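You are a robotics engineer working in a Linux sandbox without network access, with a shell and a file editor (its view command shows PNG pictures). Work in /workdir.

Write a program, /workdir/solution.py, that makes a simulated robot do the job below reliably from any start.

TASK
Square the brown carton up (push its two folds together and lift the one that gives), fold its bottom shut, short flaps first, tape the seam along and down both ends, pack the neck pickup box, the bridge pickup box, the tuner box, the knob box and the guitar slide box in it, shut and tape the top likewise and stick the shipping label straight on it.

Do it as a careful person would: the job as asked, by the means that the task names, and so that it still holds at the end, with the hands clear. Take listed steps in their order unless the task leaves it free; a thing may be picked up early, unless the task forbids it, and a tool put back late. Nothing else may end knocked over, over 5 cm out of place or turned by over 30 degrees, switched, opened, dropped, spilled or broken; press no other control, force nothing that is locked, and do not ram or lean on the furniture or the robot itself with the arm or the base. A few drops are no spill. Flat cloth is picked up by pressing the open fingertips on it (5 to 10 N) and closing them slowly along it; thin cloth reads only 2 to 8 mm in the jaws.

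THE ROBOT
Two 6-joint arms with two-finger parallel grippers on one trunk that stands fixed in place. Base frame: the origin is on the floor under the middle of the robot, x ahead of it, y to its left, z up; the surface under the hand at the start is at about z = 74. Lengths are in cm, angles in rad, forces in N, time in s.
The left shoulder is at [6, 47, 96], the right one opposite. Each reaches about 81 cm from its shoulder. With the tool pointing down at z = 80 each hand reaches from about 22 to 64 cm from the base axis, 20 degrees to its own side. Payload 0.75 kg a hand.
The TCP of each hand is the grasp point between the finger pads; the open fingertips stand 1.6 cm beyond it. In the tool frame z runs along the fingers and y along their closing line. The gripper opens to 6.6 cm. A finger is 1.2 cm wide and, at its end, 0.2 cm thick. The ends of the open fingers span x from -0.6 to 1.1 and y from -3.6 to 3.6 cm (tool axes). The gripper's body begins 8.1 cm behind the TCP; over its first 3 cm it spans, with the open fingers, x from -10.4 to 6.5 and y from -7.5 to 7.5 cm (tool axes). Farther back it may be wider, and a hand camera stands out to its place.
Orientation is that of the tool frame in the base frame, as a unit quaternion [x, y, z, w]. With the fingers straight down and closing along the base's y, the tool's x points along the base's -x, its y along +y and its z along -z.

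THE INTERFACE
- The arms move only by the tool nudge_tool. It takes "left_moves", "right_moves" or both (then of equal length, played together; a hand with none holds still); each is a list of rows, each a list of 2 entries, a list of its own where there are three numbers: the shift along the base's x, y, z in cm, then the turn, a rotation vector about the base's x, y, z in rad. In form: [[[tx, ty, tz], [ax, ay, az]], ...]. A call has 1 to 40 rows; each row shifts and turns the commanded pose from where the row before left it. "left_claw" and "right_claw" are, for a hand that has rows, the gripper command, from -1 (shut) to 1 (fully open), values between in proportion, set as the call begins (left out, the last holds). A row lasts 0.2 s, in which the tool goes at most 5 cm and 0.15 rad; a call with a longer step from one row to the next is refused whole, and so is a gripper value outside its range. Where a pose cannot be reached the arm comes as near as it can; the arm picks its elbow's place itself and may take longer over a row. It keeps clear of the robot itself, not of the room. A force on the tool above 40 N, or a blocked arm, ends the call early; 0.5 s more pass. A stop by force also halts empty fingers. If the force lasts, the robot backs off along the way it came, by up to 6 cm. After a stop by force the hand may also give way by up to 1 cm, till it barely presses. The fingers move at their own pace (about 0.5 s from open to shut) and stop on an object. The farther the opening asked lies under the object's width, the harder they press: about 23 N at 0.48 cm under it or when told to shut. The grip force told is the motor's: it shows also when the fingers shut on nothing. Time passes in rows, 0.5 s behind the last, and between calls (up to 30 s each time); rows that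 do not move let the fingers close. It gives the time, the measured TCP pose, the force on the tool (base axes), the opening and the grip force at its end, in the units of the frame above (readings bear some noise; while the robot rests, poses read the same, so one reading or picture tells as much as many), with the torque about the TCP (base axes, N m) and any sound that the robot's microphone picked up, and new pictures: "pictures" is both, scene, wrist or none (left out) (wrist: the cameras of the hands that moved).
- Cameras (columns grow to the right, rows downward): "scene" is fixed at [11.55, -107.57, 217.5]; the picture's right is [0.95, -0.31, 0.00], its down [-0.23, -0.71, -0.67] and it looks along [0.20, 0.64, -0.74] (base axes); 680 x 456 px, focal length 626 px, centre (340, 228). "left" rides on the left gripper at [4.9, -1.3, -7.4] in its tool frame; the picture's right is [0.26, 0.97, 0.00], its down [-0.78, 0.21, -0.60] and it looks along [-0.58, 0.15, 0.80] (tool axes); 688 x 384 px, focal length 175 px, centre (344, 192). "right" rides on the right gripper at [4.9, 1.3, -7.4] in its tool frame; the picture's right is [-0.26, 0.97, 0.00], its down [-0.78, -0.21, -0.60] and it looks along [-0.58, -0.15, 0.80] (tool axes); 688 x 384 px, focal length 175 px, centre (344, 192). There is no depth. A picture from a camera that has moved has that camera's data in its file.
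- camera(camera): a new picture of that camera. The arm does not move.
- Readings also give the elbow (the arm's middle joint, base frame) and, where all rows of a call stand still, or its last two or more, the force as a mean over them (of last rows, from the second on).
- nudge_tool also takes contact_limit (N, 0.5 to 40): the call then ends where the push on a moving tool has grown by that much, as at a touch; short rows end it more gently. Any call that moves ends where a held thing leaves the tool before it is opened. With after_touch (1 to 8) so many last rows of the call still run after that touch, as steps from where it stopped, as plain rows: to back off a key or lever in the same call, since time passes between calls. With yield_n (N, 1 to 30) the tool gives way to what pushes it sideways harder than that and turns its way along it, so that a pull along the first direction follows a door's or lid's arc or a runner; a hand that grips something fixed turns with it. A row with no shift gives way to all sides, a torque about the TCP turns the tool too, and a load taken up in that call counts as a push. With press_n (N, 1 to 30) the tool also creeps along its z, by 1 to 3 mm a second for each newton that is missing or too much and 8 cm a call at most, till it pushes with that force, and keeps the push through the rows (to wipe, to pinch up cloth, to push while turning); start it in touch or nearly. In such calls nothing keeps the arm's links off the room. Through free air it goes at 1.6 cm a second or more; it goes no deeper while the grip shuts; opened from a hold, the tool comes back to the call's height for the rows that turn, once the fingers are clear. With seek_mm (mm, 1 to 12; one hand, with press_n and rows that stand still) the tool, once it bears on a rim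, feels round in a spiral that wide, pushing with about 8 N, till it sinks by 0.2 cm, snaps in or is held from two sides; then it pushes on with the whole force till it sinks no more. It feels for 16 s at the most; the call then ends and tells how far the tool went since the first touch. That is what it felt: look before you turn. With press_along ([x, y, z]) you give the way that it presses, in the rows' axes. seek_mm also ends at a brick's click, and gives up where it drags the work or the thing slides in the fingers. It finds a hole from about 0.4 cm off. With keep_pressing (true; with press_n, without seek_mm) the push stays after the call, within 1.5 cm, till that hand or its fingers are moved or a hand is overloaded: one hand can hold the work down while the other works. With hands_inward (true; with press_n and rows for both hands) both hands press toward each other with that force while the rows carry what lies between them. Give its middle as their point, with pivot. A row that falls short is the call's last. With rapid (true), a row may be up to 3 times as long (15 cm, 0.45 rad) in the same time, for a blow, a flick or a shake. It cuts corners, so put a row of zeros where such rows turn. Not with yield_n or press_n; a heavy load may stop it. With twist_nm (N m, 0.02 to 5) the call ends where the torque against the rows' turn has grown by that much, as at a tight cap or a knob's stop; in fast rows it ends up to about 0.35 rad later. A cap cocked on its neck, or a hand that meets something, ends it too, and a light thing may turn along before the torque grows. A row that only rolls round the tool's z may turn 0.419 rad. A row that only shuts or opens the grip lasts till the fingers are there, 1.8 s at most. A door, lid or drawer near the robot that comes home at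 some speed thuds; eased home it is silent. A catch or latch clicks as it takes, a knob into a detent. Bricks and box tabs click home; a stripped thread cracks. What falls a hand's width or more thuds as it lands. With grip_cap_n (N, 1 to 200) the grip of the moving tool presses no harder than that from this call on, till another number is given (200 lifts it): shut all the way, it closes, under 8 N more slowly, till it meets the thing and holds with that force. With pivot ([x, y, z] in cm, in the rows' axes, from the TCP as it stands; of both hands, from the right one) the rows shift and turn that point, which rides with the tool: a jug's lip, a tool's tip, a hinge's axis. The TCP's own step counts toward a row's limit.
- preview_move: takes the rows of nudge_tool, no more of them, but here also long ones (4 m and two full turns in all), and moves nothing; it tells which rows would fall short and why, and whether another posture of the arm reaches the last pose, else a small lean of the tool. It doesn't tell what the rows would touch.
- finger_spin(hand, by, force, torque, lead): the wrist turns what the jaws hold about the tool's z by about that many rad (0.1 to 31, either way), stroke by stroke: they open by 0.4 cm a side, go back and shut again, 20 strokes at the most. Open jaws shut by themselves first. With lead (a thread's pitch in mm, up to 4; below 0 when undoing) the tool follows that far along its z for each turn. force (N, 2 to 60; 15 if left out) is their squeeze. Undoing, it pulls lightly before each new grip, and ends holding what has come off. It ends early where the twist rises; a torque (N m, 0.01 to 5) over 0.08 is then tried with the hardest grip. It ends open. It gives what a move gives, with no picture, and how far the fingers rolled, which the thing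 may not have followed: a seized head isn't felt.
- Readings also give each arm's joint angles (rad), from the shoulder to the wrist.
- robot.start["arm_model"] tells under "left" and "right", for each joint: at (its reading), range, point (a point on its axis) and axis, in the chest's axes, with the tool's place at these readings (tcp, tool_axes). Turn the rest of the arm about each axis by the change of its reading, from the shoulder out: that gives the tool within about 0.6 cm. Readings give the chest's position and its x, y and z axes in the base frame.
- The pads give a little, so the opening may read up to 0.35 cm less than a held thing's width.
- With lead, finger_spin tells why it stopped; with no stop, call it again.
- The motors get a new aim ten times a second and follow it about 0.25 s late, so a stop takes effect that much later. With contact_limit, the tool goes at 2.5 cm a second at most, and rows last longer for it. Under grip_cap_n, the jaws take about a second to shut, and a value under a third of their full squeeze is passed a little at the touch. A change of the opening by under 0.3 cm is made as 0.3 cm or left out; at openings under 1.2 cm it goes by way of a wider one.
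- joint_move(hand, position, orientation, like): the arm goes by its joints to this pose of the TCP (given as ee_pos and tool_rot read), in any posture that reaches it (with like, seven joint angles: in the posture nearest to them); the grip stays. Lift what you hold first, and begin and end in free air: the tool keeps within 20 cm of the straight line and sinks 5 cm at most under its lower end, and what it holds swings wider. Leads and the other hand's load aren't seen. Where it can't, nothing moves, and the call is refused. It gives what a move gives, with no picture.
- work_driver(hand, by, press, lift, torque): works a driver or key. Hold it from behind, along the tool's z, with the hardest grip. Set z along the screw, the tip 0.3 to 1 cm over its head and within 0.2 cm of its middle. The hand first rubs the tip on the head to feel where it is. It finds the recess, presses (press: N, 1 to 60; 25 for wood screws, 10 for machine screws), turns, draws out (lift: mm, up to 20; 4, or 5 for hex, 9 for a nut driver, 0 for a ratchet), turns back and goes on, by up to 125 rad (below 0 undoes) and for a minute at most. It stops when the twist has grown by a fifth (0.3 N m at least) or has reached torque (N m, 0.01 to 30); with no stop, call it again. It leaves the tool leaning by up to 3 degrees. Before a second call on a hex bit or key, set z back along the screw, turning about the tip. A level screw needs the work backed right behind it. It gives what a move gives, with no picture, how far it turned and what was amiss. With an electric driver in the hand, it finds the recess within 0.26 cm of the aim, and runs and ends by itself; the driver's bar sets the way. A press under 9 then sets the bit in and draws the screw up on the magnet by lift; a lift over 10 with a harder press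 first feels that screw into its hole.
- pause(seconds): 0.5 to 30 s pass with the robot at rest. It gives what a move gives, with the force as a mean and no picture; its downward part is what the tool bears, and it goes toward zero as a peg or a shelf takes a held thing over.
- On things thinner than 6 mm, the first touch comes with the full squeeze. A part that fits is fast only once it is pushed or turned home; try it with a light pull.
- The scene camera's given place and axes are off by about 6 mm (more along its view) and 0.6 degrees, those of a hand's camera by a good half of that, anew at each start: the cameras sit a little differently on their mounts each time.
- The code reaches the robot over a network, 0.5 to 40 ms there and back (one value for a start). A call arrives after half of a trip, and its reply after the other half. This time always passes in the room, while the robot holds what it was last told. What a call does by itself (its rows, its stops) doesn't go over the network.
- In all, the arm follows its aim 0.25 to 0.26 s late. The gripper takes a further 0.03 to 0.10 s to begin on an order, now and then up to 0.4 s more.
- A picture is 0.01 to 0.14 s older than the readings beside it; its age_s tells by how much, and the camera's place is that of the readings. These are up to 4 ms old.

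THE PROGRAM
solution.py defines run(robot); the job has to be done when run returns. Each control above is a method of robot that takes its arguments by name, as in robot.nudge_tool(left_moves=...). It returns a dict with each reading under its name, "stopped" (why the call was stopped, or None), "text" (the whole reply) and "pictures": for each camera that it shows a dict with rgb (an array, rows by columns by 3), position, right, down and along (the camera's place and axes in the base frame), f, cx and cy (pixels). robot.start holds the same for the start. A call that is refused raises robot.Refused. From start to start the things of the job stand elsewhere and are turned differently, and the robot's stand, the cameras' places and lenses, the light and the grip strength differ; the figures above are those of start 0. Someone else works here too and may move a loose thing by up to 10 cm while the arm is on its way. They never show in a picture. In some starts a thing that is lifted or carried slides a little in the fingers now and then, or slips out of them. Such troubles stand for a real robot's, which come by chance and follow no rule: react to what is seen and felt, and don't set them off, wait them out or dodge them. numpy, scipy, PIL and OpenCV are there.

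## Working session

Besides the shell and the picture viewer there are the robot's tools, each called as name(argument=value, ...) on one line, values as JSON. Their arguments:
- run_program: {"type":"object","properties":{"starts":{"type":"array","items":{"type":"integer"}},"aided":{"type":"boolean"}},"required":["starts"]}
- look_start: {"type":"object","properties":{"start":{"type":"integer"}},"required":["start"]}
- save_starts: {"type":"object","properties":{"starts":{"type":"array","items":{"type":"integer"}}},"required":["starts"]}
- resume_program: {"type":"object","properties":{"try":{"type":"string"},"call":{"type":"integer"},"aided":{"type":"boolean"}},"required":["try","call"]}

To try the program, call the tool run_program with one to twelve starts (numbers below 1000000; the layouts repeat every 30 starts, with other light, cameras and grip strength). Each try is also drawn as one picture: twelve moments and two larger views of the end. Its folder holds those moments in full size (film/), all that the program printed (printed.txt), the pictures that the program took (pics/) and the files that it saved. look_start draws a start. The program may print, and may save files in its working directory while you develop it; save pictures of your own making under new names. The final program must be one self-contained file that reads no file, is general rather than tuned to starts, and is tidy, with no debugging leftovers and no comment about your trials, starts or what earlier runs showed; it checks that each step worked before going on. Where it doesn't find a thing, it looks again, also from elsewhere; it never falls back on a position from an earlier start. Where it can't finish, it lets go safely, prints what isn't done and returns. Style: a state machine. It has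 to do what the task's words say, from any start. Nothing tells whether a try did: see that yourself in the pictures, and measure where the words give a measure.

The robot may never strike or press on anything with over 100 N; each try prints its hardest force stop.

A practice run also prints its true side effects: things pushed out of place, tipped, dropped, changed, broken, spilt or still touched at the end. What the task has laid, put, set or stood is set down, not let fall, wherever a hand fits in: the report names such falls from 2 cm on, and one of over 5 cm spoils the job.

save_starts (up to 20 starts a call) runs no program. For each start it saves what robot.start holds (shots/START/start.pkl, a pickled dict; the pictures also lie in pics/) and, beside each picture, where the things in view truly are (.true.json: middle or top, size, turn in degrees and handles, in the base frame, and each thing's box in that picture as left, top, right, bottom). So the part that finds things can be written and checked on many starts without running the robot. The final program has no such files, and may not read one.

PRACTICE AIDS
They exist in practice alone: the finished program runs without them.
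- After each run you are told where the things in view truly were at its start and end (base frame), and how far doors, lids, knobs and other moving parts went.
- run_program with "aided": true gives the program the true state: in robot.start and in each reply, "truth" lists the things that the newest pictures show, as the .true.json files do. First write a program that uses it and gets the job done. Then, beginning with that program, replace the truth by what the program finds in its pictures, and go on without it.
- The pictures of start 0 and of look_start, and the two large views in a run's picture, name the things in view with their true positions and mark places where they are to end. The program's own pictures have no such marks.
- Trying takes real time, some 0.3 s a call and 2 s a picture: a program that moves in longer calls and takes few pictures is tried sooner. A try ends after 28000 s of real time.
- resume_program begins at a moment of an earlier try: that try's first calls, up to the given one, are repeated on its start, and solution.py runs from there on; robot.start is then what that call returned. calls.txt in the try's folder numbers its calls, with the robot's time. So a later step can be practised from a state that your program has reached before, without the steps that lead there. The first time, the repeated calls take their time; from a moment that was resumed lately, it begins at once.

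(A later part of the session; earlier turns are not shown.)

```bash
cd /workdir && cat new/shut.py new/tape.py new/pack.py
```

```text
# ---------------------------------------------------------------- folding the flaps

def on_short(hand, angle, r=6., off=.5):
    """A point just outside the short flap on a hand's side when it is folded by `angle`."""
    s = SIDE[hand]
    return vec(0, s * 11.15, 4.7) + Rx(s * angle) @ vec(0, s * off, r)


def on_long(side, angle, y, r=6., off=.5):
    """A point just outside the near (-1) or far (1) long flap when it is folded by `angle`."""
    return vec(side * 8.15, y, 5.05) + Ry(-side * angle) @ vec(side * off, 0, r)


def from_end(hand, y, z, tilt=42):
    """A hand that points in from its end of the carton, with its fingertips over the seam."""
    return place((0, SIDE[hand] * y, z), tool(-90 * SIDE[hand], tilt))


def prod(hand, angle):
    """A hand on its short flap, which it follows without sliding."""
    point = on_short(hand, angle, np.interp(angle, (60, 110), (5.6, 4.7)), .2)
    return place(point, tool(-90 * SIDE[hand], np.interp(angle, (0, 70), (60, 42))))


def fork(y, z, lean=0., gap=4., x=-6.1):
    """The left hand astride the near long flap, its inner fingertip at (x, y, z) over the short flap."""
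    return place((x, y, z), Ry(lean) @ tool(-90, 42), (.25, gap / 2, 1.6))


class Folding(Squaring):
    def fold_shorts(self, deepest):
        """Folds both short flaps in, and leaves the right hand holding its flap down."""
        box = self.see_carton()
        first = min(self.carton.upper[:2]) - 22
        self.travel(92, **{h: box @ (prod(h, first) + (0, SIDE[h] * 2.5, 4)) for h in HANDS}, left_claw=claw(4), right_claw=claw(4))
        self.move(**{h: box @ prod(h, first) for h in HANDS})
        box = self.see_carton()
        self.move(**{h: [box @ prod(h, a) for a in np.linspace(first, deepest, 10)] for h in HANDS}, step=.8, free=False)
        self.move(left=[box @ from_end('left', 7.5, 9), box @ from_end('left', 14, 9.5)], step=1.5)
        self.move(left=box @ fork(14, 9, 0, 6.6), right=box @ from_end('right', 7.4, 4.1, 46), left_claw=1, right_claw=-1, free=False)

    def fold_longs(self, low):
        """Folds the left short flap down again and both long flaps over the short ones."""
        longs = self.carton.upper[2:]
        box = self.see_carton(flaps=(56, 95, *longs), loaded=['right'])
        forks = lambda *steps: [box @ fork(*step) for step in steps]
        self.reach(left=forks((14, 9, 0, 6.6)))
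        self.move(left=forks((7.3, 8.5, 0, 6.6), (7.3, low, 0, 6.6)), step=.9, free=False)
        self.move(left=forks((7.3, low)), step=.7, free=False, left_claw=claw(4))
        self.move(left=forks((7.3, low, 15, 3), (7.3, low, 28, 3)), turn=.06, free=False, left_claw=claw(3))
        self.move(left=forks((7.6, 4.2, 38, 1.4, -6.3), (8.2, 4.9, 50, 1.4, -6.3)), turn=.05, step=.6, free=False, left_claw=claw(1.4))
        self.grip(left=0)
        self.press('left', 12, keep=True, rows=5)
        self.move(right=[box @ from_end('right', 7, 8), box @ from_end('right', 12, 16)], step=1.5)
        box = self.see_carton('scene', 'right', flaps=(90, 86, 50, longs[1]))

        def far(angle, off=.5, r=7., out=0):
            return box @ place(on_long(1, angle, -min(1.5, angle / 20) - 5.8 * out, r, off), tool(75 + 15 * out, 46 + 3 * out))
        self.move(right=[far(0, 4.5) + shift for shift in ((-3, -9, 5), (0, -5, 3), (0, -2, -1))])
        self.move(right=[far(a) for a in (0, 15, 30, 45, 57)], step=.6, free=False)
        leaning = self.left.pose
        self.move(left=place(leaning(TIP) + UP * .5, rot(box.R[:, 1] * np.radians(-30)) @ leaning.R), turn=.06, free=False)
        box = self.see_carton(flaps=(88, 87, 20, 52), loaded=HANDS)
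        self.move(right=[far(a, r=5.5, out=1) for a in (58, 76, 92)], step=.7, free=False)
        self.press('right', 11, keep=True, rows=6)
        out = back_off(self.left.goal, 3)
        self.grip(left=3, wait=5)
        self.move(left=[out, out + box.R[:, 1] * 5], step=.8)
        box = self.see_carton(flaps=(90, 90, 18, 90), loaded=['right'])
        near = lambda angle, off=.5, r=6.8: box @ place(on_long(-1, angle, 3, r, off), tool(-90, 44))
        self.move(left=[near(0, 2.5) + box.R[:, 1] * 12, near(0, 2.5)], left_claw=-1)
        self.move(left=[near(a) for a in (10, 25, 45)] + [near(a, r=6.5) for a in (60, 78, 96)], step=.6, free=False)
        self.press('left', 6, rows=5)
        self.move(left=[near(70), near(40), near(40) + vec(0, 12, 3)], right=[far(70, out=1), far(40, out=1), far(40, out=1) + vec(0, -7, 3)])
        self.see_carton(flaps=(88, 88, 49, 49), survey=True)

    def splay(self):
        """Bends all four upper flaps outward, so that they stay out of the way."""
        box = self.carton.frame
        short = lambda h, a, up=0: box @ place(on_short(h, a, 6, -.6) + (-1.5, 0, up), tool(0, 5))
        for h in HANDS:
            self.swing(h, short(h, 0, 6) + box.R[:, 1] * SIDE[h] * 3, 1, **{h + '_claw': -1})
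        box = self.see_carton()
        self.reach(**{h: [short(h, 14, 5), short(h, 14)] for h in HANDS})
        self.move(**{h: [short(h, a) for a in (0, -20, -40, -60, -85)] for h in HANDS}, step=.8, free=False)
        self.move(**{h: [short(h, -50, 1), short(h, -20, 5)] for h in HANDS}, step=1.5)
        box = self.see_carton(flaps=(-35, -35, 0, 0))
        ways = {'left': (-1, tool(-90, 42)), 'right': (1, tool(75, 46))}
        long = lambda h, a, up=0: box @ place(on_long(ways[h][0], a, -.8 * (h == 'right') * (a < -10), 6.3, -.6) + UP * up, ways[h][1])
        self.reach(**{h: [long(h, 12, 6), long(h, 12)] for h in HANDS})
        self.move(**{h: [long(h, a) for a in (0, -20, -40, -60, -80, -100 - 8 * (h == 'right'))] for h in HANDS}, step=.8, free=False)
        self.move(**{h: [long(h, -60, 1), long(h, -40, 7)] for h in HANDS}, step=1.5)
        self.see_carton(flaps=(-35, -35, -45, -45), survey=True)
        self.rest()

    def gather(self):
        """Brings the splayed long flaps back nearly upright."""
        box = self.see_carton()

        def under(x, y, z):
            far = place((x + np.interp(x, (9, 15), (.8, 0)), y, z), tool(np.interp(x, (9, 15), (78, 66)), 44))
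            return {'left': box @ place((-x, max(y, -7), z), tool(-90, 30)), 'right': box @ far}
        both = lambda *steps: {h: [under(*step)[h] for step in steps] for h in HANDS}
        self.travel(92, **under(17, -12, 12.5), left_claw=-1, right_claw=-1)
        self.move(**both((17, -12, 8.3)))
        self.move(**both((15, -8.5, 8.3), (11.5, -7, 10), (8.2, -6, 11)), step=.8, free=False)
        self.move(**both((13, -6.5, 11), (13, -6.5, 15)), step=1.5)
        self.travel(95, **{h: box @ from_end(h, 19, 16) for h in HANDS})
        self.carton.upper[2:] = -15


# ---------------------------------------------------------------- carrying the carton

def clasp(hand, out=0., z=3.3, lean=16):
    """A hand whose pads' ends bear on an end wall, in the carton's frame."""
    return place((0, SIDE[hand] * (LONG / 2 + out), z), tool(-90 * SIDE[hand], 90 - lean))


class Carrying(Folding):
    SQUEEZE = 1.8

    def close_in(self, pair, left_width):
        """Clasps the carton; `pair(frame, out)` gives the poses of the hands that far off its end walls."""
        for h, pose in pair(self.carton.frame, 2.5).items():
            self.swing(h, pose + UP * 7, -SIDE[h], **{h + '_claw': claw(left_width if h == 'left' else 6.6)})
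        self.move(**pair(self.carton.frame, 2.5))
        box = self.see_carton()
        self.reach(**pair(box, 1.5))
        self.move(**pair(box, -self.SQUEEZE), step=.6, free=False)
        return box

    def open_out(self):
        box = self.carton.frame
        self.move(**{h: self.arm[h].goal + box.R[:, 1] * SIDE[h] * 3.8 + UP * .5 for h in HANDS}, step=.6)
        box = self.see_carton()
        self.move(**{h: box @ clasp(h, 4, 15) for h in HANDS})

    def shift(self, to):
        """Carries the carton to another place."""
        lift, rest = (2.5, 0) if self.carton.on_skirt else (1.2, .8)
        both = lambda *frames: {h: [f @ clasp(h, -self.SQUEEZE) for f in frames] for h in HANDS}
        start = self.close_in(lambda frame, out: {h: frame @ clasp(h, out) for h in HANDS}, 6.6)
        end = to + UP * (start.p[2] - TABLE)
        self.move(**both(start + UP * lift), step=.6, free=False)
        self.move(**both(*[start.toward(end, t) + UP * lift for t in np.linspace(0, 1, 6)]), step=1, turn=.06, free=False)
        self.move(**both(end + UP * rest), step=.5, free=False)
        self.carton.frame = end
        self.open_out()

    def flip(self, to):
        """Turns the carton over about its length and sets it down on its taped bottom."""
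        def pair(frame, out=-self.SQUEEZE, angle=0):
            turn = Ry(180 - angle)
            left = clasp('left', out, 0, np.interp(angle, (0, 180), (9, 14))) + turn @ vec(0, 0, 3)
            right = Pose(R=turn) @ clasp('right', out, 1.3, np.interp(angle, (0, 90, 180), (-16, -6, 16)))
            return {'left': frame @ left, 'right': frame @ right}
        both = lambda *steps: {h: [pair(frame, angle=angle)[h] for frame, angle in steps] for h in HANDS}
        start, end = self.close_in(lambda frame, out: pair(frame + UP * .4, out), 0), to + UP * (ON_BOTTOM - .6)
        a, b = (frame + UP * (TABLE + 18 - frame.p[2]) for frame in (start, end))
        self.move(**both((a, 0)), step=.8, free=False)
        self.move(**both(*[(a.toward(b, t), 0) for t in np.linspace(0, 1, 6)]), step=1.2, turn=.06, free=False)
        self.move(**both(*[(b, angle) for angle in np.linspace(0, 180, 13)]), turn=.07, free=False)
        self.move(**both((end + UP * 2.5, 180)), step=1, free=False)
        self.move(**both((end, 180)), step=.4, free=False)
        self.carton = Carton(to + UP * ON_BOTTOM, (0, 0, 0, 0), (90, 90, 90, 90))
        self.open_out()


# ---------------------------------------------------------------- taping

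STATION = level_pose(42, -16.7, 36)
ROLLER = vec(14, -5, 0)


def upright_gun(y, z, lean):
    """The gun with its roller over the seam, its handle leaning `lean` degrees towards +y."""
    return place((0, y, z), Rx(-lean) @ np.array([[0, 0, -1], [0, -1, 0], [-1, 0, 0.]]), ROLLER)


class Taping(Carrying):
    def hold_shut(self):
        """Holds both long flaps down with the open left hand."""
        span = lambda z: self.carton.frame @ place((0, 5, z), tool(-90, 38))
        self.swing('left', span(14) + self.carton.frame.R[:, 1] * 10, 1, left_claw=1)
        self.move(left=span(12))
        self.see_carton('scene', 'left')
        self.reach(left=span(11))
        self.move(left=span(5.3), step=.7, free=False)
        self.press('left', 14, keep=True, rows=6)
        self.see_carton('scene', 'left', flaps=(90, 90, 90, 90), loaded=['left'])

    def sight_roller(self):
        """Finds how the gun lies in the hand and the carton under it."""
        carton, held, pivot = self.carton, self.right.pose @ self.grasp.inv(), self.grasp.p
        gun = lambda f: held @ amended(Pose(), f[:6], pivot)
        shape = lambda f: np.vstack([posed(self.gun.faces, gun(f)), carton.shape(f[6:])])
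        spread = np.r_[.5, .3, .4, 2, 4, 2, carton.spread(.6, (0, 0, 2, 2))]
        fit = self.best_fit(shape, [np.r_[np.zeros(6), carton.figures()]], spread, self.look(loaded=HANDS))
        if not fit:
            raise Failed('the tape gun is not to be seen in the hand')
        self.learn(fit)
        carton.adopt(fit.figures[6:])
        self.grasp = gun(fit.figures).inv() @ self.right.pose

    def run_tape(self):
        """Rolls the tape up one end, along the seam and down the other end."""
        at = lambda *where: self.carton.frame @ upright_gun(*where) @ self.grasp
        height = lambda: self.carton.frame.local((self.right.pose @ self.grasp.inv())(ROLLER))[2]
        go = lambda *steps, **how: self.move(right=[at(*step) for step in steps], holding=True, **how)
        roll = lambda where, along=-UP, **how: self.rub('right', at(*where), 5, along, holding=True, **{'step': .3, **how})
        ahead = self.carton.frame.R[:, 1]
        self.move(right=self.right.goal + UP * 15, holding=True)
        self.swing('right', at(-18, 9, -45), 1, holding=True)
        self.load = 'right', self.stow_gun
        self.sight_roller()
        self.reach(right=at(-15.5, .3, -52), holding=True)
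        self.sight_roller()
        self.reach(right=at(-13.6, .3, -52), holding=True)
        self.press('right', 6, ahead)
        roll((-12.6, 4, -52), ahead)
        go((-13, 6.8, -48), (-11.8, 7.6, -35), (-9.5, 7.4, -15), step=.5, turn=.05)
        self.sight_roller()
        go((-9.3, 7, -15), step=.5)
        self.press('right', 5, rows=8)
        roll((-2.5, 6.4, -15))
        self.make_way()
        roll((3, 6.4, -12))
        roll((8.5, 6.4, 8))
        top = height()
        for y in np.arange(10, 14.1, .6):
            roll((y, height(), 10), step=.2, wait=2)
            if height() < top - .4:
                break
        go((13.2, 6.6, 20), (13.9, 6, 40), (14, 4.8, 58), step=.5, turn=.05)
        go((13.4, 4.3, 58), step=.4)
        self.press('right', 5, -ahead)
        roll((12.6, -1, 58), -ahead)
        go((15.5, -.5, 54), step=1)

    def make_way(self):
        """Moves the left hand off the seam, to hold the carton by the far flap."""
        box, span = self.carton.frame, self.left.goal
        hold = lambda: self.carton.frame @ place((4.9, 7.5, 5.3), tool(-140, 54))
        self.move(left=[span + UP * 2, span + box.R @ vec(3, 4, 3), hold() + box.R @ vec(1, 1, 2.5)], left_claw=-1)
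        self.sight_roller()
        self.reach(left=hold() + UP * 1.2)
        self.press('left', 14, keep=True)

    def stow_gun(self):
        """Lifts the gun, which cuts the tape, takes it back over the carton and lays it down."""
        aloft = lambda y: self.carton.frame @ upright_gun(y, 10.6, np.interp(y, (-18, 5, 16), (-45, 0, 34))) @ self.grasp
        y = np.clip(1.2 * self.carton.frame.local((self.right.pose @ self.grasp.inv())(ROLLER))[1], -18, 16)
        self.move(right=aloft(y), step=1, holding=True)
        self.move(right=[aloft(min(y, 5)), aloft(-18)], holding=True)
        self.move(left=[self.left.goal + UP * 4, self.left.goal + vec(-4, 14, 6)])
        self.swing('right', PARK @ self.grasp + UP * 22, 1, holding=True)
        self.load = 'right', lambda: self.lay_gun(PARK)
        self.lay_gun(PARK)

    def tape_seam(self):
        self.hold_shut()
        self.rest('right')
        self.take_gun([Pose((-4.7, -1.78, -.5), tool(0, 38, 180))], PARK)
        self.run_tape()
        self.stow_gun()

    def tape_cover(self):
        """The shares of the seam and of the upper part of either end wall on which tape shows."""
        self.travel(100, **{h: self.carton.frame @ from_end(h, 20, 6, 15) for h in HANDS}, left_claw=1, right_claw=1)
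        box = self.see_carton(flaps=(90, 90, 90, 90))
        self.move(**{h: box @ from_end(h, 20, 16, 15) for h in HANDS})
        stretches = [(np.linspace((0, -10.3, 5.3), (0, 10.3, 5.3), 20), UP)]
        stretches += [(np.linspace((0, s * 11.3, 4.4), (0, s * 11.3, 2.2), 6), vec(0, s, 0)) for s in (1, -1)]
        shares = []
        for line, normal in stretches:
            seen, taped = np.zeros((2, len(line)), bool)
            for view in self.views:
                if unit(box.local(view.frame().p) - line.mean(0)) @ normal > .25:
                    warmth = view.shades(box(line + np.outer((-.6, .6, -5.5, 5.5), (1, 0, 0))[:, None])) @ (1, 0, -1)
                    card = warmth[2:][np.isfinite(warmth[2:])]
                    lead = warmth[:2].min(0) - (np.median(card) if len(card) else np.nan)
                    seen, taped = seen | np.isfinite(lead), taped | (lead > .12)
            shares.append(taped.sum() / max(seen.sum(), 1))
        return shares


# ---------------------------------------------------------------- packing and labelling

FLOOR = -4.5
LABEL_X = -3.6


def nip(y, z, lean, twist):
    """The left hand with its fingers closing upright, pointing along +y, `lean` degrees down and `twist` degrees aside."""
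    return place((0, y, z), tool(90, 90 - lean, 90) @ Ry(twist))


class Packing(Taping):
    def pack(self, item):
        self.pick(item)
        if self.grasp.R[2, 2] > -np.cos(np.radians(28)):
            self.set_down(item, self.free_spot(item, 22))
            self.pick(item)
        hand, (under, down, end), (_, width, height) = item.hand, item.berth, item.size

        def at(y, lean, up):
            return self.carton.frame @ Pose((1, y, FLOOR + under + height - .1 + up), Rx(-SIDE[hand] * lean) @ tool(0, PITCH))
        above = at(SIDE[hand] * 3.5, 4, 15.5 - under)
        self.travel(93.5, **{hand: above}, holding=True)
        self.see_carton('scene', hand)
        self.reach(**{hand: [at(*down, 8 - under), at(*down, 4.5 - under / 2)]}, holding=True)
        self.move(**{hand: [at(*down, 1), at(*end, 1)]}, step=.6, free=False, holding=True)
        self.press(hand, 5, rows=6)
        if self.arm[hand].width < width - 1.5:
            raise Slipped('the %s has left the fingers' % item.name)
        self.grip(**{hand: width + .8})
        self.load = item.pose = None
        self.move(**{hand: [at(*end, 2.5), at(end[0] * .6, end[1], 8 - under), above]}, step=1.5)

    def plan_nip(self):
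        """The least twist of the hand at the label that keeps the arm clear of the carton, the robot's stand and the wall."""
        def cost(twist):
            poses = [self.label.pose @ nip(*step, twist) for step in ((-4.1, 0, 12), (-9, .5, 12), (-13, 7, 12))]
            room = clearance(np.vstack([pose(HAND_POINTS) for pose in poses]), [(self.carton.frame, (WIDE, LONG, DEEP + .5)), STAND])
            return abs(twist) / 10 + 3 * max(0, 2.5 - room) + 30 * max(0, .15 - min(map(self.left.margin, poses)))
        return min(range(-35, 36, 5), key=cost)

    def peel_label(self):
        """Draws the label off its feeder; gives the twist of the hand on it."""
        def hover(pose):
            self.swing('left', pose @ nip(-9, 6, 25, self.plan_nip()), -1, left_claw=claw(3))
            self.reach(left=pose @ nip(-8, .5, 12, self.plan_nip()))
        self.find(self.label, 'right')
        label, twist = self.close_on(self.label, hover, 'left'), self.plan_nip()
        self.reach(left=[label @ nip(-7, 0, 12, twist), label @ nip(-4.1, 0, 12, twist)], step=.8)
        self.grip(left=0, wait=6)
        for y, z, step in (-5.5, .5, .4), (-9, 2, .6), (-13, 7, 1):
            self.move(left=label @ nip(y, z, 12, twist), step=step, free=False)
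        return twist

    def stick_label(self, twist):
        """Lays the label on the near long flap, free end first, and rubs it down."""
        box = self.see_carton('scene', 'right')
        hold = lambda y, z, turn=0: box @ Pose((LABEL_X, 0, 0), Rz(180)) @ nip(-y, z, 22, turn)
        arc = lambda angle: hold(9.85 * np.cos(np.radians(angle)) - 5.7, 5.2 + 9.85 * np.sin(np.radians(angle)), twist)
        dab = lambda x, y, z=5.4: box @ place((LABEL_X + x, y, z), tool(75, 40))
        self.move(left=self.left.goal + UP * 4)
        self.swing('left', arc(38) + UP * 3, -1)
        self.reach(left=arc(38) + UP)
        box = self.see_carton('scene', 'left')
        self.reach(left=arc(38) + UP)
        self.move(left=[arc(a) for a in (30, 18, 10, 4)], step=.6)
        self.travel(92, right=dab(0, -3, 7), right_claw=-1)
        self.press('right', 8, keep=True)
        self.move(left=arc(4) + UP * .5, left_claw=claw(1.2), wait=5)
        self.move(left=arc(4) + UP * .6 + box.R[:, 1] * 4, step=.6)
        self.move(left=[hold(13.5, 7), hold(13.5, 3.3), hold(11.1, 3.3)], step=1, free=False)
        self.rub('right', dab(0, 5), 6, step=.5)
        for x in (-2.4, 2.4):
            self.move(right=[self.right.goal + UP * 1.2, dab(x, -4.8, 6.4)])
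            self.press('right', 6, rows=6)
            self.rub('right', dab(x, 5), 6, step=.7)
        self.move(right=[dab(0, 4, 8), dab(0, -10, 14)], left=[hold(14, 4), hold(15, 16)])

    def see_label(self):
        """The label's (x, y, yaw) on the carton, or None where it does not show there."""
        box = self.see_carton()
        body = self.carton.shape(self.carton.figures())
        shape = lambda f: np.vstack([body, posed(STICKER, box @ Pose((f[0], f[1], 5.5), Rz(f[2])))])
        fit = self.best_fit(shape, [vec(LABEL_X, 0, 0)], (1.5, 1.5, 8), self.views)
        if fit:
            spots = box(grid((-3, -5, 5.4), (3, 5, 5.4), (7, 11, 1)) @ Rz(fit.figures[2]).T + (*fit.figures[:2], 0))
            white = np.concatenate([likeness(view.at(spots), WHITE) > 0 for view in self.views])
            return fit.figures if white.sum() > .4 * len(white) else None
```

```bash
cd /workdir && cat new/job.py new/dev.py b.sh f.sh t.sh v.sh
```

```text
# ---------------------------------------------------------------- the state machine

class Job(Packing):
    """Each state does one step, checks it and gives the next state; a step that fails is let go of and tried again."""
    STATES = ('survey', 'park_gun', 'clear_bench', 'bring_to_bench', 'square_up', 'stand_carton', 'fold_bottom', 'tape_bottom',
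              'turn_over', 'open_top', 'pack_boxes', 'fold_top', 'tape_top', 'put_label', 'return_gun', 'done')
    TRIES = 4

    def __init__(self, robot):
        super().__init__(robot)
        self.state, self.failures, self.gun_home = self.STATES[0], Counter(), None

    def work(self):
        while self.state != 'done':
            try:
                self.state = getattr(self, self.state)() or self.STATES[self.STATES.index(self.state) + 1]
            except (Failed, self.robot.Refused) as why:
                print('%s: %s' % (self.state, why))
                self.failures[self.state] += 1
                self.let_go(why)
                if self.failures[self.state] == self.TRIES:
                    print('Not done:', ', '.join(self.STATES[self.STATES.index(self.state):-1]))
                    return

    def let_go(self, why):
        """Sets down what is held, and takes the hands up and away."""
        for arm in self.arm.values():
            arm.reset()
        if isinstance(why, Slipped):
            self.load = None
        for step in [self.unload, self.unload, self.lower, self.withdraw] + [lambda h=h: self.rest(h) for h in HANDS]:
            with suppress(Failed, self.robot.Refused):
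                step()

    def unload(self):
        if self.load:
            self.load[1]()

    def lower(self):
        """Lets a load that could not be put in its place down on what is under it."""
        (hand, _), self.load, height = self.load or (None, None), None, np.inf
        while hand and self.arm[hand].pose.p[2] < height - 1:
            height = self.arm[hand].pose.p[2]
            self.press(hand, 5, rows=25)

    def withdraw(self):
        self.grip(**{h: min(6.6, arm.width + 1.5) for h, arm in self.arm.items()})
        self.move(**{h: back_off(arm.goal, 4) if arm.goal.R[2, 2] > -.77 else arm.raised(arm.goal, arm.goal.p[2] + 4)
                     for h, arm in self.arm.items()}, step=1)

    def survey(self):
        self.travel(95, **VANTAGES[0], left_claw=1, right_claw=1)
        views = self.look('right')
        self.rest('right')
        views += self.look('scene', 'left')
        for thing in [self.flat, self.gun, self.label] + self.items:
            if not self.pick_out(thing, views):
                self.find(thing, *HANDS)
        self.see_wall()
        self.gun_home = self.gun.pose

    def park_gun(self):
        self.move_gun(PARK)

    def clear_bench(self):
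        for item in self.items:
            inner = {'left': 19, 'right': 32}[item.hand]
            if (item.corners(item.pose)[:, 1] * SIDE[item.hand]).min() < inner:
                self.move_aside(item, inner + 5)
            elif clearance(self.fold_points(self.fold_place()), item.boxes()) < .6:
                self.move_aside(item, max(inner + 5, abs(item.pose.p[1]) + 3))

    def bring_to_bench(self):
        shift, turn = self.find(self.flat, *HANDS).gap(BENCH)
        if shift > 2 or turn > .09:
            if clearance(self.fold_points(self.fold_place()), self.label.boxes()) < .3:
                self.push_flat()
            self.carry_flat()
        shift, turn = self.flat.pose.gap(BENCH)
        if shift > 2.5 or turn > .11:
            raise Failed('the flat carton did not come to the bench')

    def square_up(self):
        if self.failures['square_up']:
            if self.see_tube(3, 25, 50, 75, 90) > 80:
                return
            if self.flat.angle < 10 and self.flat.pose.gap(BENCH)[0] > 3:
                return 'bring_to_bench'
        self.pin_flat((.52, .4, .65)[self.failures['square_up'] % 3])
        if not self.lift_fold():
            raise Failed('the fold did not give')

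    def stand_carton(self):
        self.stand_up()

    def fold_bottom(self):
        self.fold_shorts(107)
        self.fold_longs(3.6)
        self.check_folded()

    def check_folded(self):
        if self.carton.upper[:2].min() < 72 or self.carton.upper[2:].min() < 30:
            raise Failed('the flaps are not folded in')

    def tape_bottom(self):
        if self.see_carton().gap(STATION + UP * (self.carton.frame.p[2] - TABLE))[0] > 3.5:
            self.shift(STATION)
        self.tape_seam()
        if min(self.tape_cover()) < .8:
            raise Failed('the tape does not cover the seam and both ends')

    def turn_over(self):
        self.flip(MIDDLE + (-1, 0, 0))

    def open_top(self):
        self.splay()

    def pack_boxes(self):
        for item in self.items:
            if item.pose:
                other = HANDS[item.hand == 'left']
                if self.arm[other].goal.gap(REST[other])[0] > 5:
                    self.rest(other)
                self.pack(item)
        self.rest('right')

    def fold_top(self):
        self.gather()
        self.fold_shorts(103)
        self.fold_longs(3.9)
        self.check_folded()

    def tape_top(self):
        self.tape_bottom()

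    def put_label(self):
        if not (self.failures['put_label'] and self.see_label() is not None):
            clear = level_pose(42, np.clip(self.gun_home.p[1] + 25, -2, 12), 20)
            if self.see_carton().gap(clear + UP * ON_BOTTOM)[0] > 3.5:
                self.shift(clear)
                self.rest('right')
            self.stick_label(self.peel_label())
        label = self.see_label()
        if label is None:
            raise Failed('the label is not on the carton')
        if abs(label[2]) > 8:
            print('Not done well: the label lies %.0f degrees askew' % abs(label[2]))
        self.rest()

    def return_gun(self):
        self.move_gun(self.gun_home)


def run(robot):
    Job(robot).work()

# ======== dev harness: logs only
import builtins,pickle,traceback,time,base64,zlib,sys
DEVLINE=sys._getframe().f_lineno
MOCK=globals().get('MOCK',False); STOP=globals().get('STOP','done'); RESUME=globals().get('RESUME')
np.set_printoptions(precision=1,suppress=True,linewidth=200,legacy='1.25')
_LOG=open('log.txt','w'); _TR=open('trace.txt','w'); REC=[]; LESSONS=[]; STATES={}; TRUTH={}; FRESH={}
def log(*a): builtins.print(*a,file=_LOG); _LOG.flush(); trace(*a)
def trace(*a): builtins.print(*a,file=_TR); _TR.flush()
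def print(*a): builtins.print(*a); log('!!!',*a)
def caller(n=2):
    fs=[f for f in traceback.extract_stack() if 'solution' in f.filename and f.lineno<DEVLINE and f.name not in SKIP]
    return '>'.join(f'{f.name}:{f.lineno}' for f in fs[-n:])
SKIP={'work','run','nudge','move','reach','travel','swing','sweep','grip','press','rub','feel','clamp','look','<lambda>','best_fit','learn','pick_out','spot','see_carton','see_tube','<listcomp>'}
PARTS={'front bottom flap':((0,-5.05,-8.15),(-1,0,0)),'front top flap':((0,5.05,-8.15),(1,0,0)),'back bottom flap':((0,-5.05,8.15),(1,0,0)),'back top flap':((0,5.05,8.15),(-1,0,0)),
 'right bottom flap':((11.15,-4.7,0),(0,0,-1)),'right top flap':((11.15,4.7,0),(0,0,1)),'left bottom flap':((-11.15,-4.7,0),(0,0,1)),'left top flap':((-11.15,4.7,0),(0,0,-1)),
 'right wall':((11.15,0,0),(0,-1,0)),'left wall':((-11.15,0,0),(0,-1,0)),'back wall':((0,0,8.15),(0,-1,0))}
def true_box(T):
    wl=[T['brown carton '+n]['now'] if n!='back wall' else 180-T['brown carton '+n]['now'] for n in ('right wall','left wall','back wall') if 'brown carton '+n in T]
    if not wl: return None
    th=wl[0]; s,c=np.sin(np.radians(th)),np.cos(np.radians(th)); M=np.array([[1,0,c],[0,1,0],[0,0,s]]); A=[];B=[];a=[];bb=[]
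    for n,(p,ax) in PARTS.items():
        t=T.get('brown carton '+n)
        if t: A.append(M@p+(0,0,.15*c*(1 if n.split()[0] in('left','back') else -1)));B.append(t['centre' if 'wall' in n else 'pivot']);a.append(M@ax);bb.append(t['axis'])
    if len(A)<3: return None
    A,B,a,bb=(np.array(x,float) for x in (A,B,a,bb))
    R=Rotation.align_vectors(np.vstack([B-B.mean(0),bb*8]),np.vstack([A-A.mean(0),a*8]))[0].as_matrix(); K=Pose(B.mean(0)-R@A.mean(0),R)
    v=R[:,1]; end='top' if v[2]>0 else 'bottom'; names=('left','right','back','front') if end=='top' else ('left','right','front','back')
    fl=' '.join('%.0f'%T[k]['now'] if (k:='brown carton %s %s flap'%(n,end)) in T else '?' for n in names)
    tilt=np.degrees(np.arccos(min(1,np.abs(R[2]).max())))
    return K,th,'%s y%.1f t%.0f w%.0f [%s]'%(K.p,wrap(heading(R[:,0])+90,180),tilt,th,fl)
class Spy:
    def __init__(s,robot): s.r=robot; s.start=robot.start; s.Refused=robot.Refused; s.n=0; s.pic=2; s.job=None; s.note(robot.start)
    def note(s,o):
        for t in o.get('truth') or []: TRUTH[t['name']]=FRESH[t['name']]=t
    def __getattr__(s,name):
        def call(**k):
            s.n+=1
            if name!='camera': FRESH.clear()
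            o=getattr(s.r,name)(**k); s.note(o)
            if not MOCK: REC.append((name,{a:b for a,b in o.items() if a not in('pictures','arm_model')},{c:{a:b for a,b in p.items() if a!='rgb'} for c,p in (o.get('pictures') or {}).items()} if name=='camera' else None,caller()))
            if name=='camera': s.pic+=1; return o
            extra=[l for l in o.get('text','').split('\n') if l and not l.startswith(('left_','right_','time_s','chest','left joints','right joints','truth','stopped','picture','stops so'))]
            if o.get('stopped'): log('STOP',s.n,caller(),o['stopped'][:110])
            if extra: log('  TXT',s.n,caller(1),str(extra)[:200])
            b=s.job
            if b:
                b.take(o); F=b.carton.frame if b.carton else Pose(); hs=[h for h in HANDS if h+'_moves' in k or k.get('hand')==h]; tb=true_box(FRESH)
                trace(s.n,'%.0f'%o['time_s'],caller(),'P%d'%k['press_n'] if 'press_n' in k else '',*['%s%s>%s F%s w%.1f'%(h[0],F.local(b.arm[h].pose(TIP)),b.arm[h].goal(TIP)-b.arm[h].pose(TIP),b.arm[h].force.round().astype(int),b.arm[h].width) for h in hs],tb[2] if tb else '')
            return o
        return call
_bf=Eyes.best_fit
def best_fit(b,shape,guesses,spread,views):
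    t0=time.process_time(); fits=[Fit(shape,g,spread,views,b.errors) for g in guesses]; own=getattr(shape,'__self__',None)
    _F=globals()['Fit']; it=iter(fits); globals()['Fit']=lambda *a,**k:next(it)
    try: fit=_bf(b,shape,guesses,spread,views)
    finally: globals()['Fit']=_F
    f=fit or max(fits,key=lambda f:f.merit,default=None); head='%s #%d p%d %s'%(caller(1),b.robot.n,b.robot.pic,''.join(v.camera[0] for v in views))
    if not f: log('see',head,'no guess'); return fit
    x=f.figures; tb=true_box(FRESH); head+=' %sq%.2f/%d m%.0f z%.0f'%('' if fit else 'REJECT ',f.quality,f.count,f.merit,f.z@f.z)
    if isinstance(own,Thing) and own is not b.flat:
        t=FRESH.get('red tape gun' if own is b.gun else own.name)
        log('see',head,own.name[:6],x[:3],*([x[3:]] if getattr(own,'tumbled',0) else []),'d%s %.0f t%.0f z%.1f'%(x[:2]-t['centre'][:2],wrap(x[2]-t['yaw'],180),t['tilt'],t['centre'][2]-TABLE-own.height) if t else '')
    elif len(x)==3:
        t=FRESH.get('shipping label'); F=b.carton.frame; log('see',head,'label',x,*([F.local(t['centre']),wrap(t['yaw']-F.yaw,180)] if t else []))
    elif len(x)<5:
        P=tb and tb[0](-8.15*np.cos(np.radians(tb[1])),0,-8.15*np.sin(np.radians(tb[1])))
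        log('see',head,'tube',x,'d%s %.1f true w%.0f z%.1f'%(x[:2]-P[:2],wrap(x[2]-heading(tb[0].R[:,0])),tb[1],P[2]-TABLE) if tb else '')
    else:
        c=x[-13:]; log('see',head,*(['gun',x[:6]] if len(x)>13 else []),'box',c[:3],'w%.0f'%c[4],c[5:9].round().astype(int),*(['d%s %.1f'%(c[:2]-tb[0].p[:2],wrap(c[2]-heading(tb[0].R[:,0])-90,180)),'| true',tb[2][tb[2].index(' t')+1:],'z%.1f'%(tb[0].p[2]-c[3])] if tb else []))
    if globals().get('ONFIT'): ONFIT(b,f,head)
    return fit
Eyes.best_fit=best_fit
_learn=Errors.learn
class Site:
    def __init__(s,site,unrest): s.site,s.unrest=site,unrest
def learn(e,views,H,g): LESSONS.append(([(v.site,v.unrest) for v in views],H,g)); _learn(e,views,H,g)
Errors.learn=learn
def plain(x): return {k:((v.p,v.R) if isinstance(v,Pose) else v) for k,v in x.items()}
def snapshot(b):
    P=lambda p:p and (p.p,p.R)
    return dict(state=b.state,lessons=len(LESSONS),tints=dict(b.tints),poses=[P(t.pose) for t in [b.flat,b.gun,b.label]+b.items],home=P(b.gun_home),wall=b.left.wall,
      carton=b.carton and (P(b.carton.frame),b.carton.upper.copy(),b.carton.lower.copy()),arms={h:(a.aim,a.sent,a.side) for h,a in b.arm.items()},call=b.robot.n)
def restore(b,S,L):
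    P=lambda p:p and Pose(*p)
    for sites,H,g in L: b.errors.learn([Site(*x) for x in sites],H,g)
    b.state,b.tints,b.gun_home=S['state'],S['tints'],P(S['home']); b.robot.n=S['call']; b.left.wall=S.get('wall',62); b.flat.angle=90. if S['state']=='stand_carton' else 2.
    for t,p in zip([b.flat,b.gun,b.label]+b.items,S['poses']): t.pose=P(p)
    if S['carton']: b.carton=Carton(P(S['carton'][0]),*S['carton'][1:])
    for h,x in S['arms'].items(): b.arm[h].aim,b.arm[h].sent,b.arm[h].side=x
_tc=Job.tape_cover
def tape_cover(b):
    r=[1] if MOCK else _tc(b); log('tape cover',b.robot.n,np.array(r)*100); return r
Job.tape_cover=tape_cover
_sw=Job.see_wall
def see_wall(b): _sw(b); log('wall',b.left.wall)
Job.see_wall=see_wall
class Halt(BaseException): pass
def staged(name):
    inner=getattr(Job,name)
    def state(b):
        if b.state!=name: return inner(b)
        STATES[b.robot.n]=snapshot(b); log('=====',name,'call',b.robot.n,'t',b.reply['time_s'],'cpu %.0f'%time.process_time())
        if name==STOP: raise Halt
        try: return inner(b)
        except Failed as e:
            if not MOCK and not globals().get('REPLAY'):
                for c in CAMERAS: b.robot.camera(camera=c)
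                tb=true_box(FRESH); log('   at failure p%d'%b.robot.pic,tb and tb[2],[f'{f.name}:{f.lineno}' for f in traceback.extract_tb(e.__traceback__)][1:])
            elif globals().get('REPLAY'):
                for c in CAMERAS: b.robot.camera(camera=c)
            if sum(b.failures.values())>=globals().get('GIVEUP',4): log('!!! giving up:',e); raise Halt
            raise
    setattr(Job,name,state)
for _n in Job.STATES[:-1]: staged(_n)
def run(robot):
    spy=Spy(robot); b=Job(spy); spy.job=b
    if RESUME: restore(b,*pickle.loads(zlib.decompress(base64.b64decode(RESUME))))
    if globals().get('SETUP'): SETUP(b)
    try: b.work()
    except Halt: pass
    except Exception: log('CRASH',traceback.format_exc()); builtins.print('CRASH',traceback.format_exc()[-400:])
    finally:
        log('END',b.state,b.reply['time_s'],'cpu %.0f'%time.process_time(),dict(b.failures)); builtins.print('END',b.state,dict(b.failures))
        if not MOCK and not globals().get('REPLAY'): pickle.dump(dict(rec=REC,lessons=LESSONS,states=STATES,start={k:v for k,v in robot.start.items()},resume=RESUME),open('data.pkl','wb'))
#!/bin/bash
# b.sh final | b.sh [STOP_STATE [GIVEUP [RUN START CALL]]]
cd /workdir; cat new/{core,see,things,eyes,handle,square,shut,tape,pack,job}.py > solution.py
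if [ "$1" != final ]; then
echo "STOP='${1:-done}'; GIVEUP=${2:-4}" >> solution.py
if [ -n "$3" ]; then python3 - >> solution.py <<E
import pickle,zlib,base64
D=pickle.load(open('runs/$3_start$4/data.pkl','rb')); S=D['states'][$5]
print('RESUME=%r'%base64.b64encode(zlib.compress(pickle.dumps((S,D['lessons'][:S['lessons']])))))
E
fi
cat new/dev.py >> solution.py; [ -n "$X" ] && cat $X >> solution.py
fi
python3 -m py_compile solution.py
#!/bin/bash
# f.sh RUN: failures of a batch
for d in /workdir/runs/$1_start*; do echo "== ${d##*start}: $(grep -a '^END' $d/log.txt | cut -c5-) $(grep -a 'tape cover' $d/log.txt | sed 's/tape cover [0-9]*//; s/\.//g; s/  */ /g' | tr -d '\n') $(grep -ao "heard: [a-z, ]*" $d/log.txt | sed 's/heard: //; s/rip/r/g; s/snap/S/g; s/, //g' | tr -d '\n' | sed 's/rrrrr*/R/g')"
grep -a -A1 'at failure\|CRASH' $d/log.txt | grep -v '^--' | sed "s/.*\] \['/  ['/; s/'//g; s/, move:[0-9]*//; s/, nudge:[0-9]*//; s/(the readings.*//; s/; the commanded.*//; s/the force on the tool passed its limit/FORCE/; s/stopped in //; s/!!! [a-z_ ]*://" | tr '\n' ' ' | sed 's/  */ /g; s/ \[/\n  [/g' | grep -v '^$' | cut -c1-200; echo; done | grep -v '^$'
#!/bin/bash
# t.sh RUN START [before] [which]: trace lines before the n-th failure
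f=/workdir/runs/$1_start$2/trace.txt; n=$(grep -an 'at failure' $f | sed -n "${4:-1}p" | cut -d: -f1)
sed -n "$((n-${3:-6})),${n}p" $f | grep -av 'stops so' | sed 's/  */ /g; s/\[ /[/g; s/ \]/]/g; s/\.\([] ]\)/\1/g; s/^see //; s/; the commanded.*//; s/(the readings.*//; s/\[.[a-z_]*:[0-9]*., .*//' | cut -c1-${5:-190}
#!/bin/bash
# v.sh RUN START [from-regex] [n] [file]
cat /workdir/runs/$1_start$2/${5:-log}.txt | grep -v 'stops so' | sed -n "/${3:-=====}/,\$p" | head -${4:-60} | sed 's/  */ /g; s/\[ /[/g; s/ \]/]/g; s/\.\([] ]\)/\1/g; s/^see //; s/caller:1759 //; s/>caller:1759//' | cut -c1-200
```

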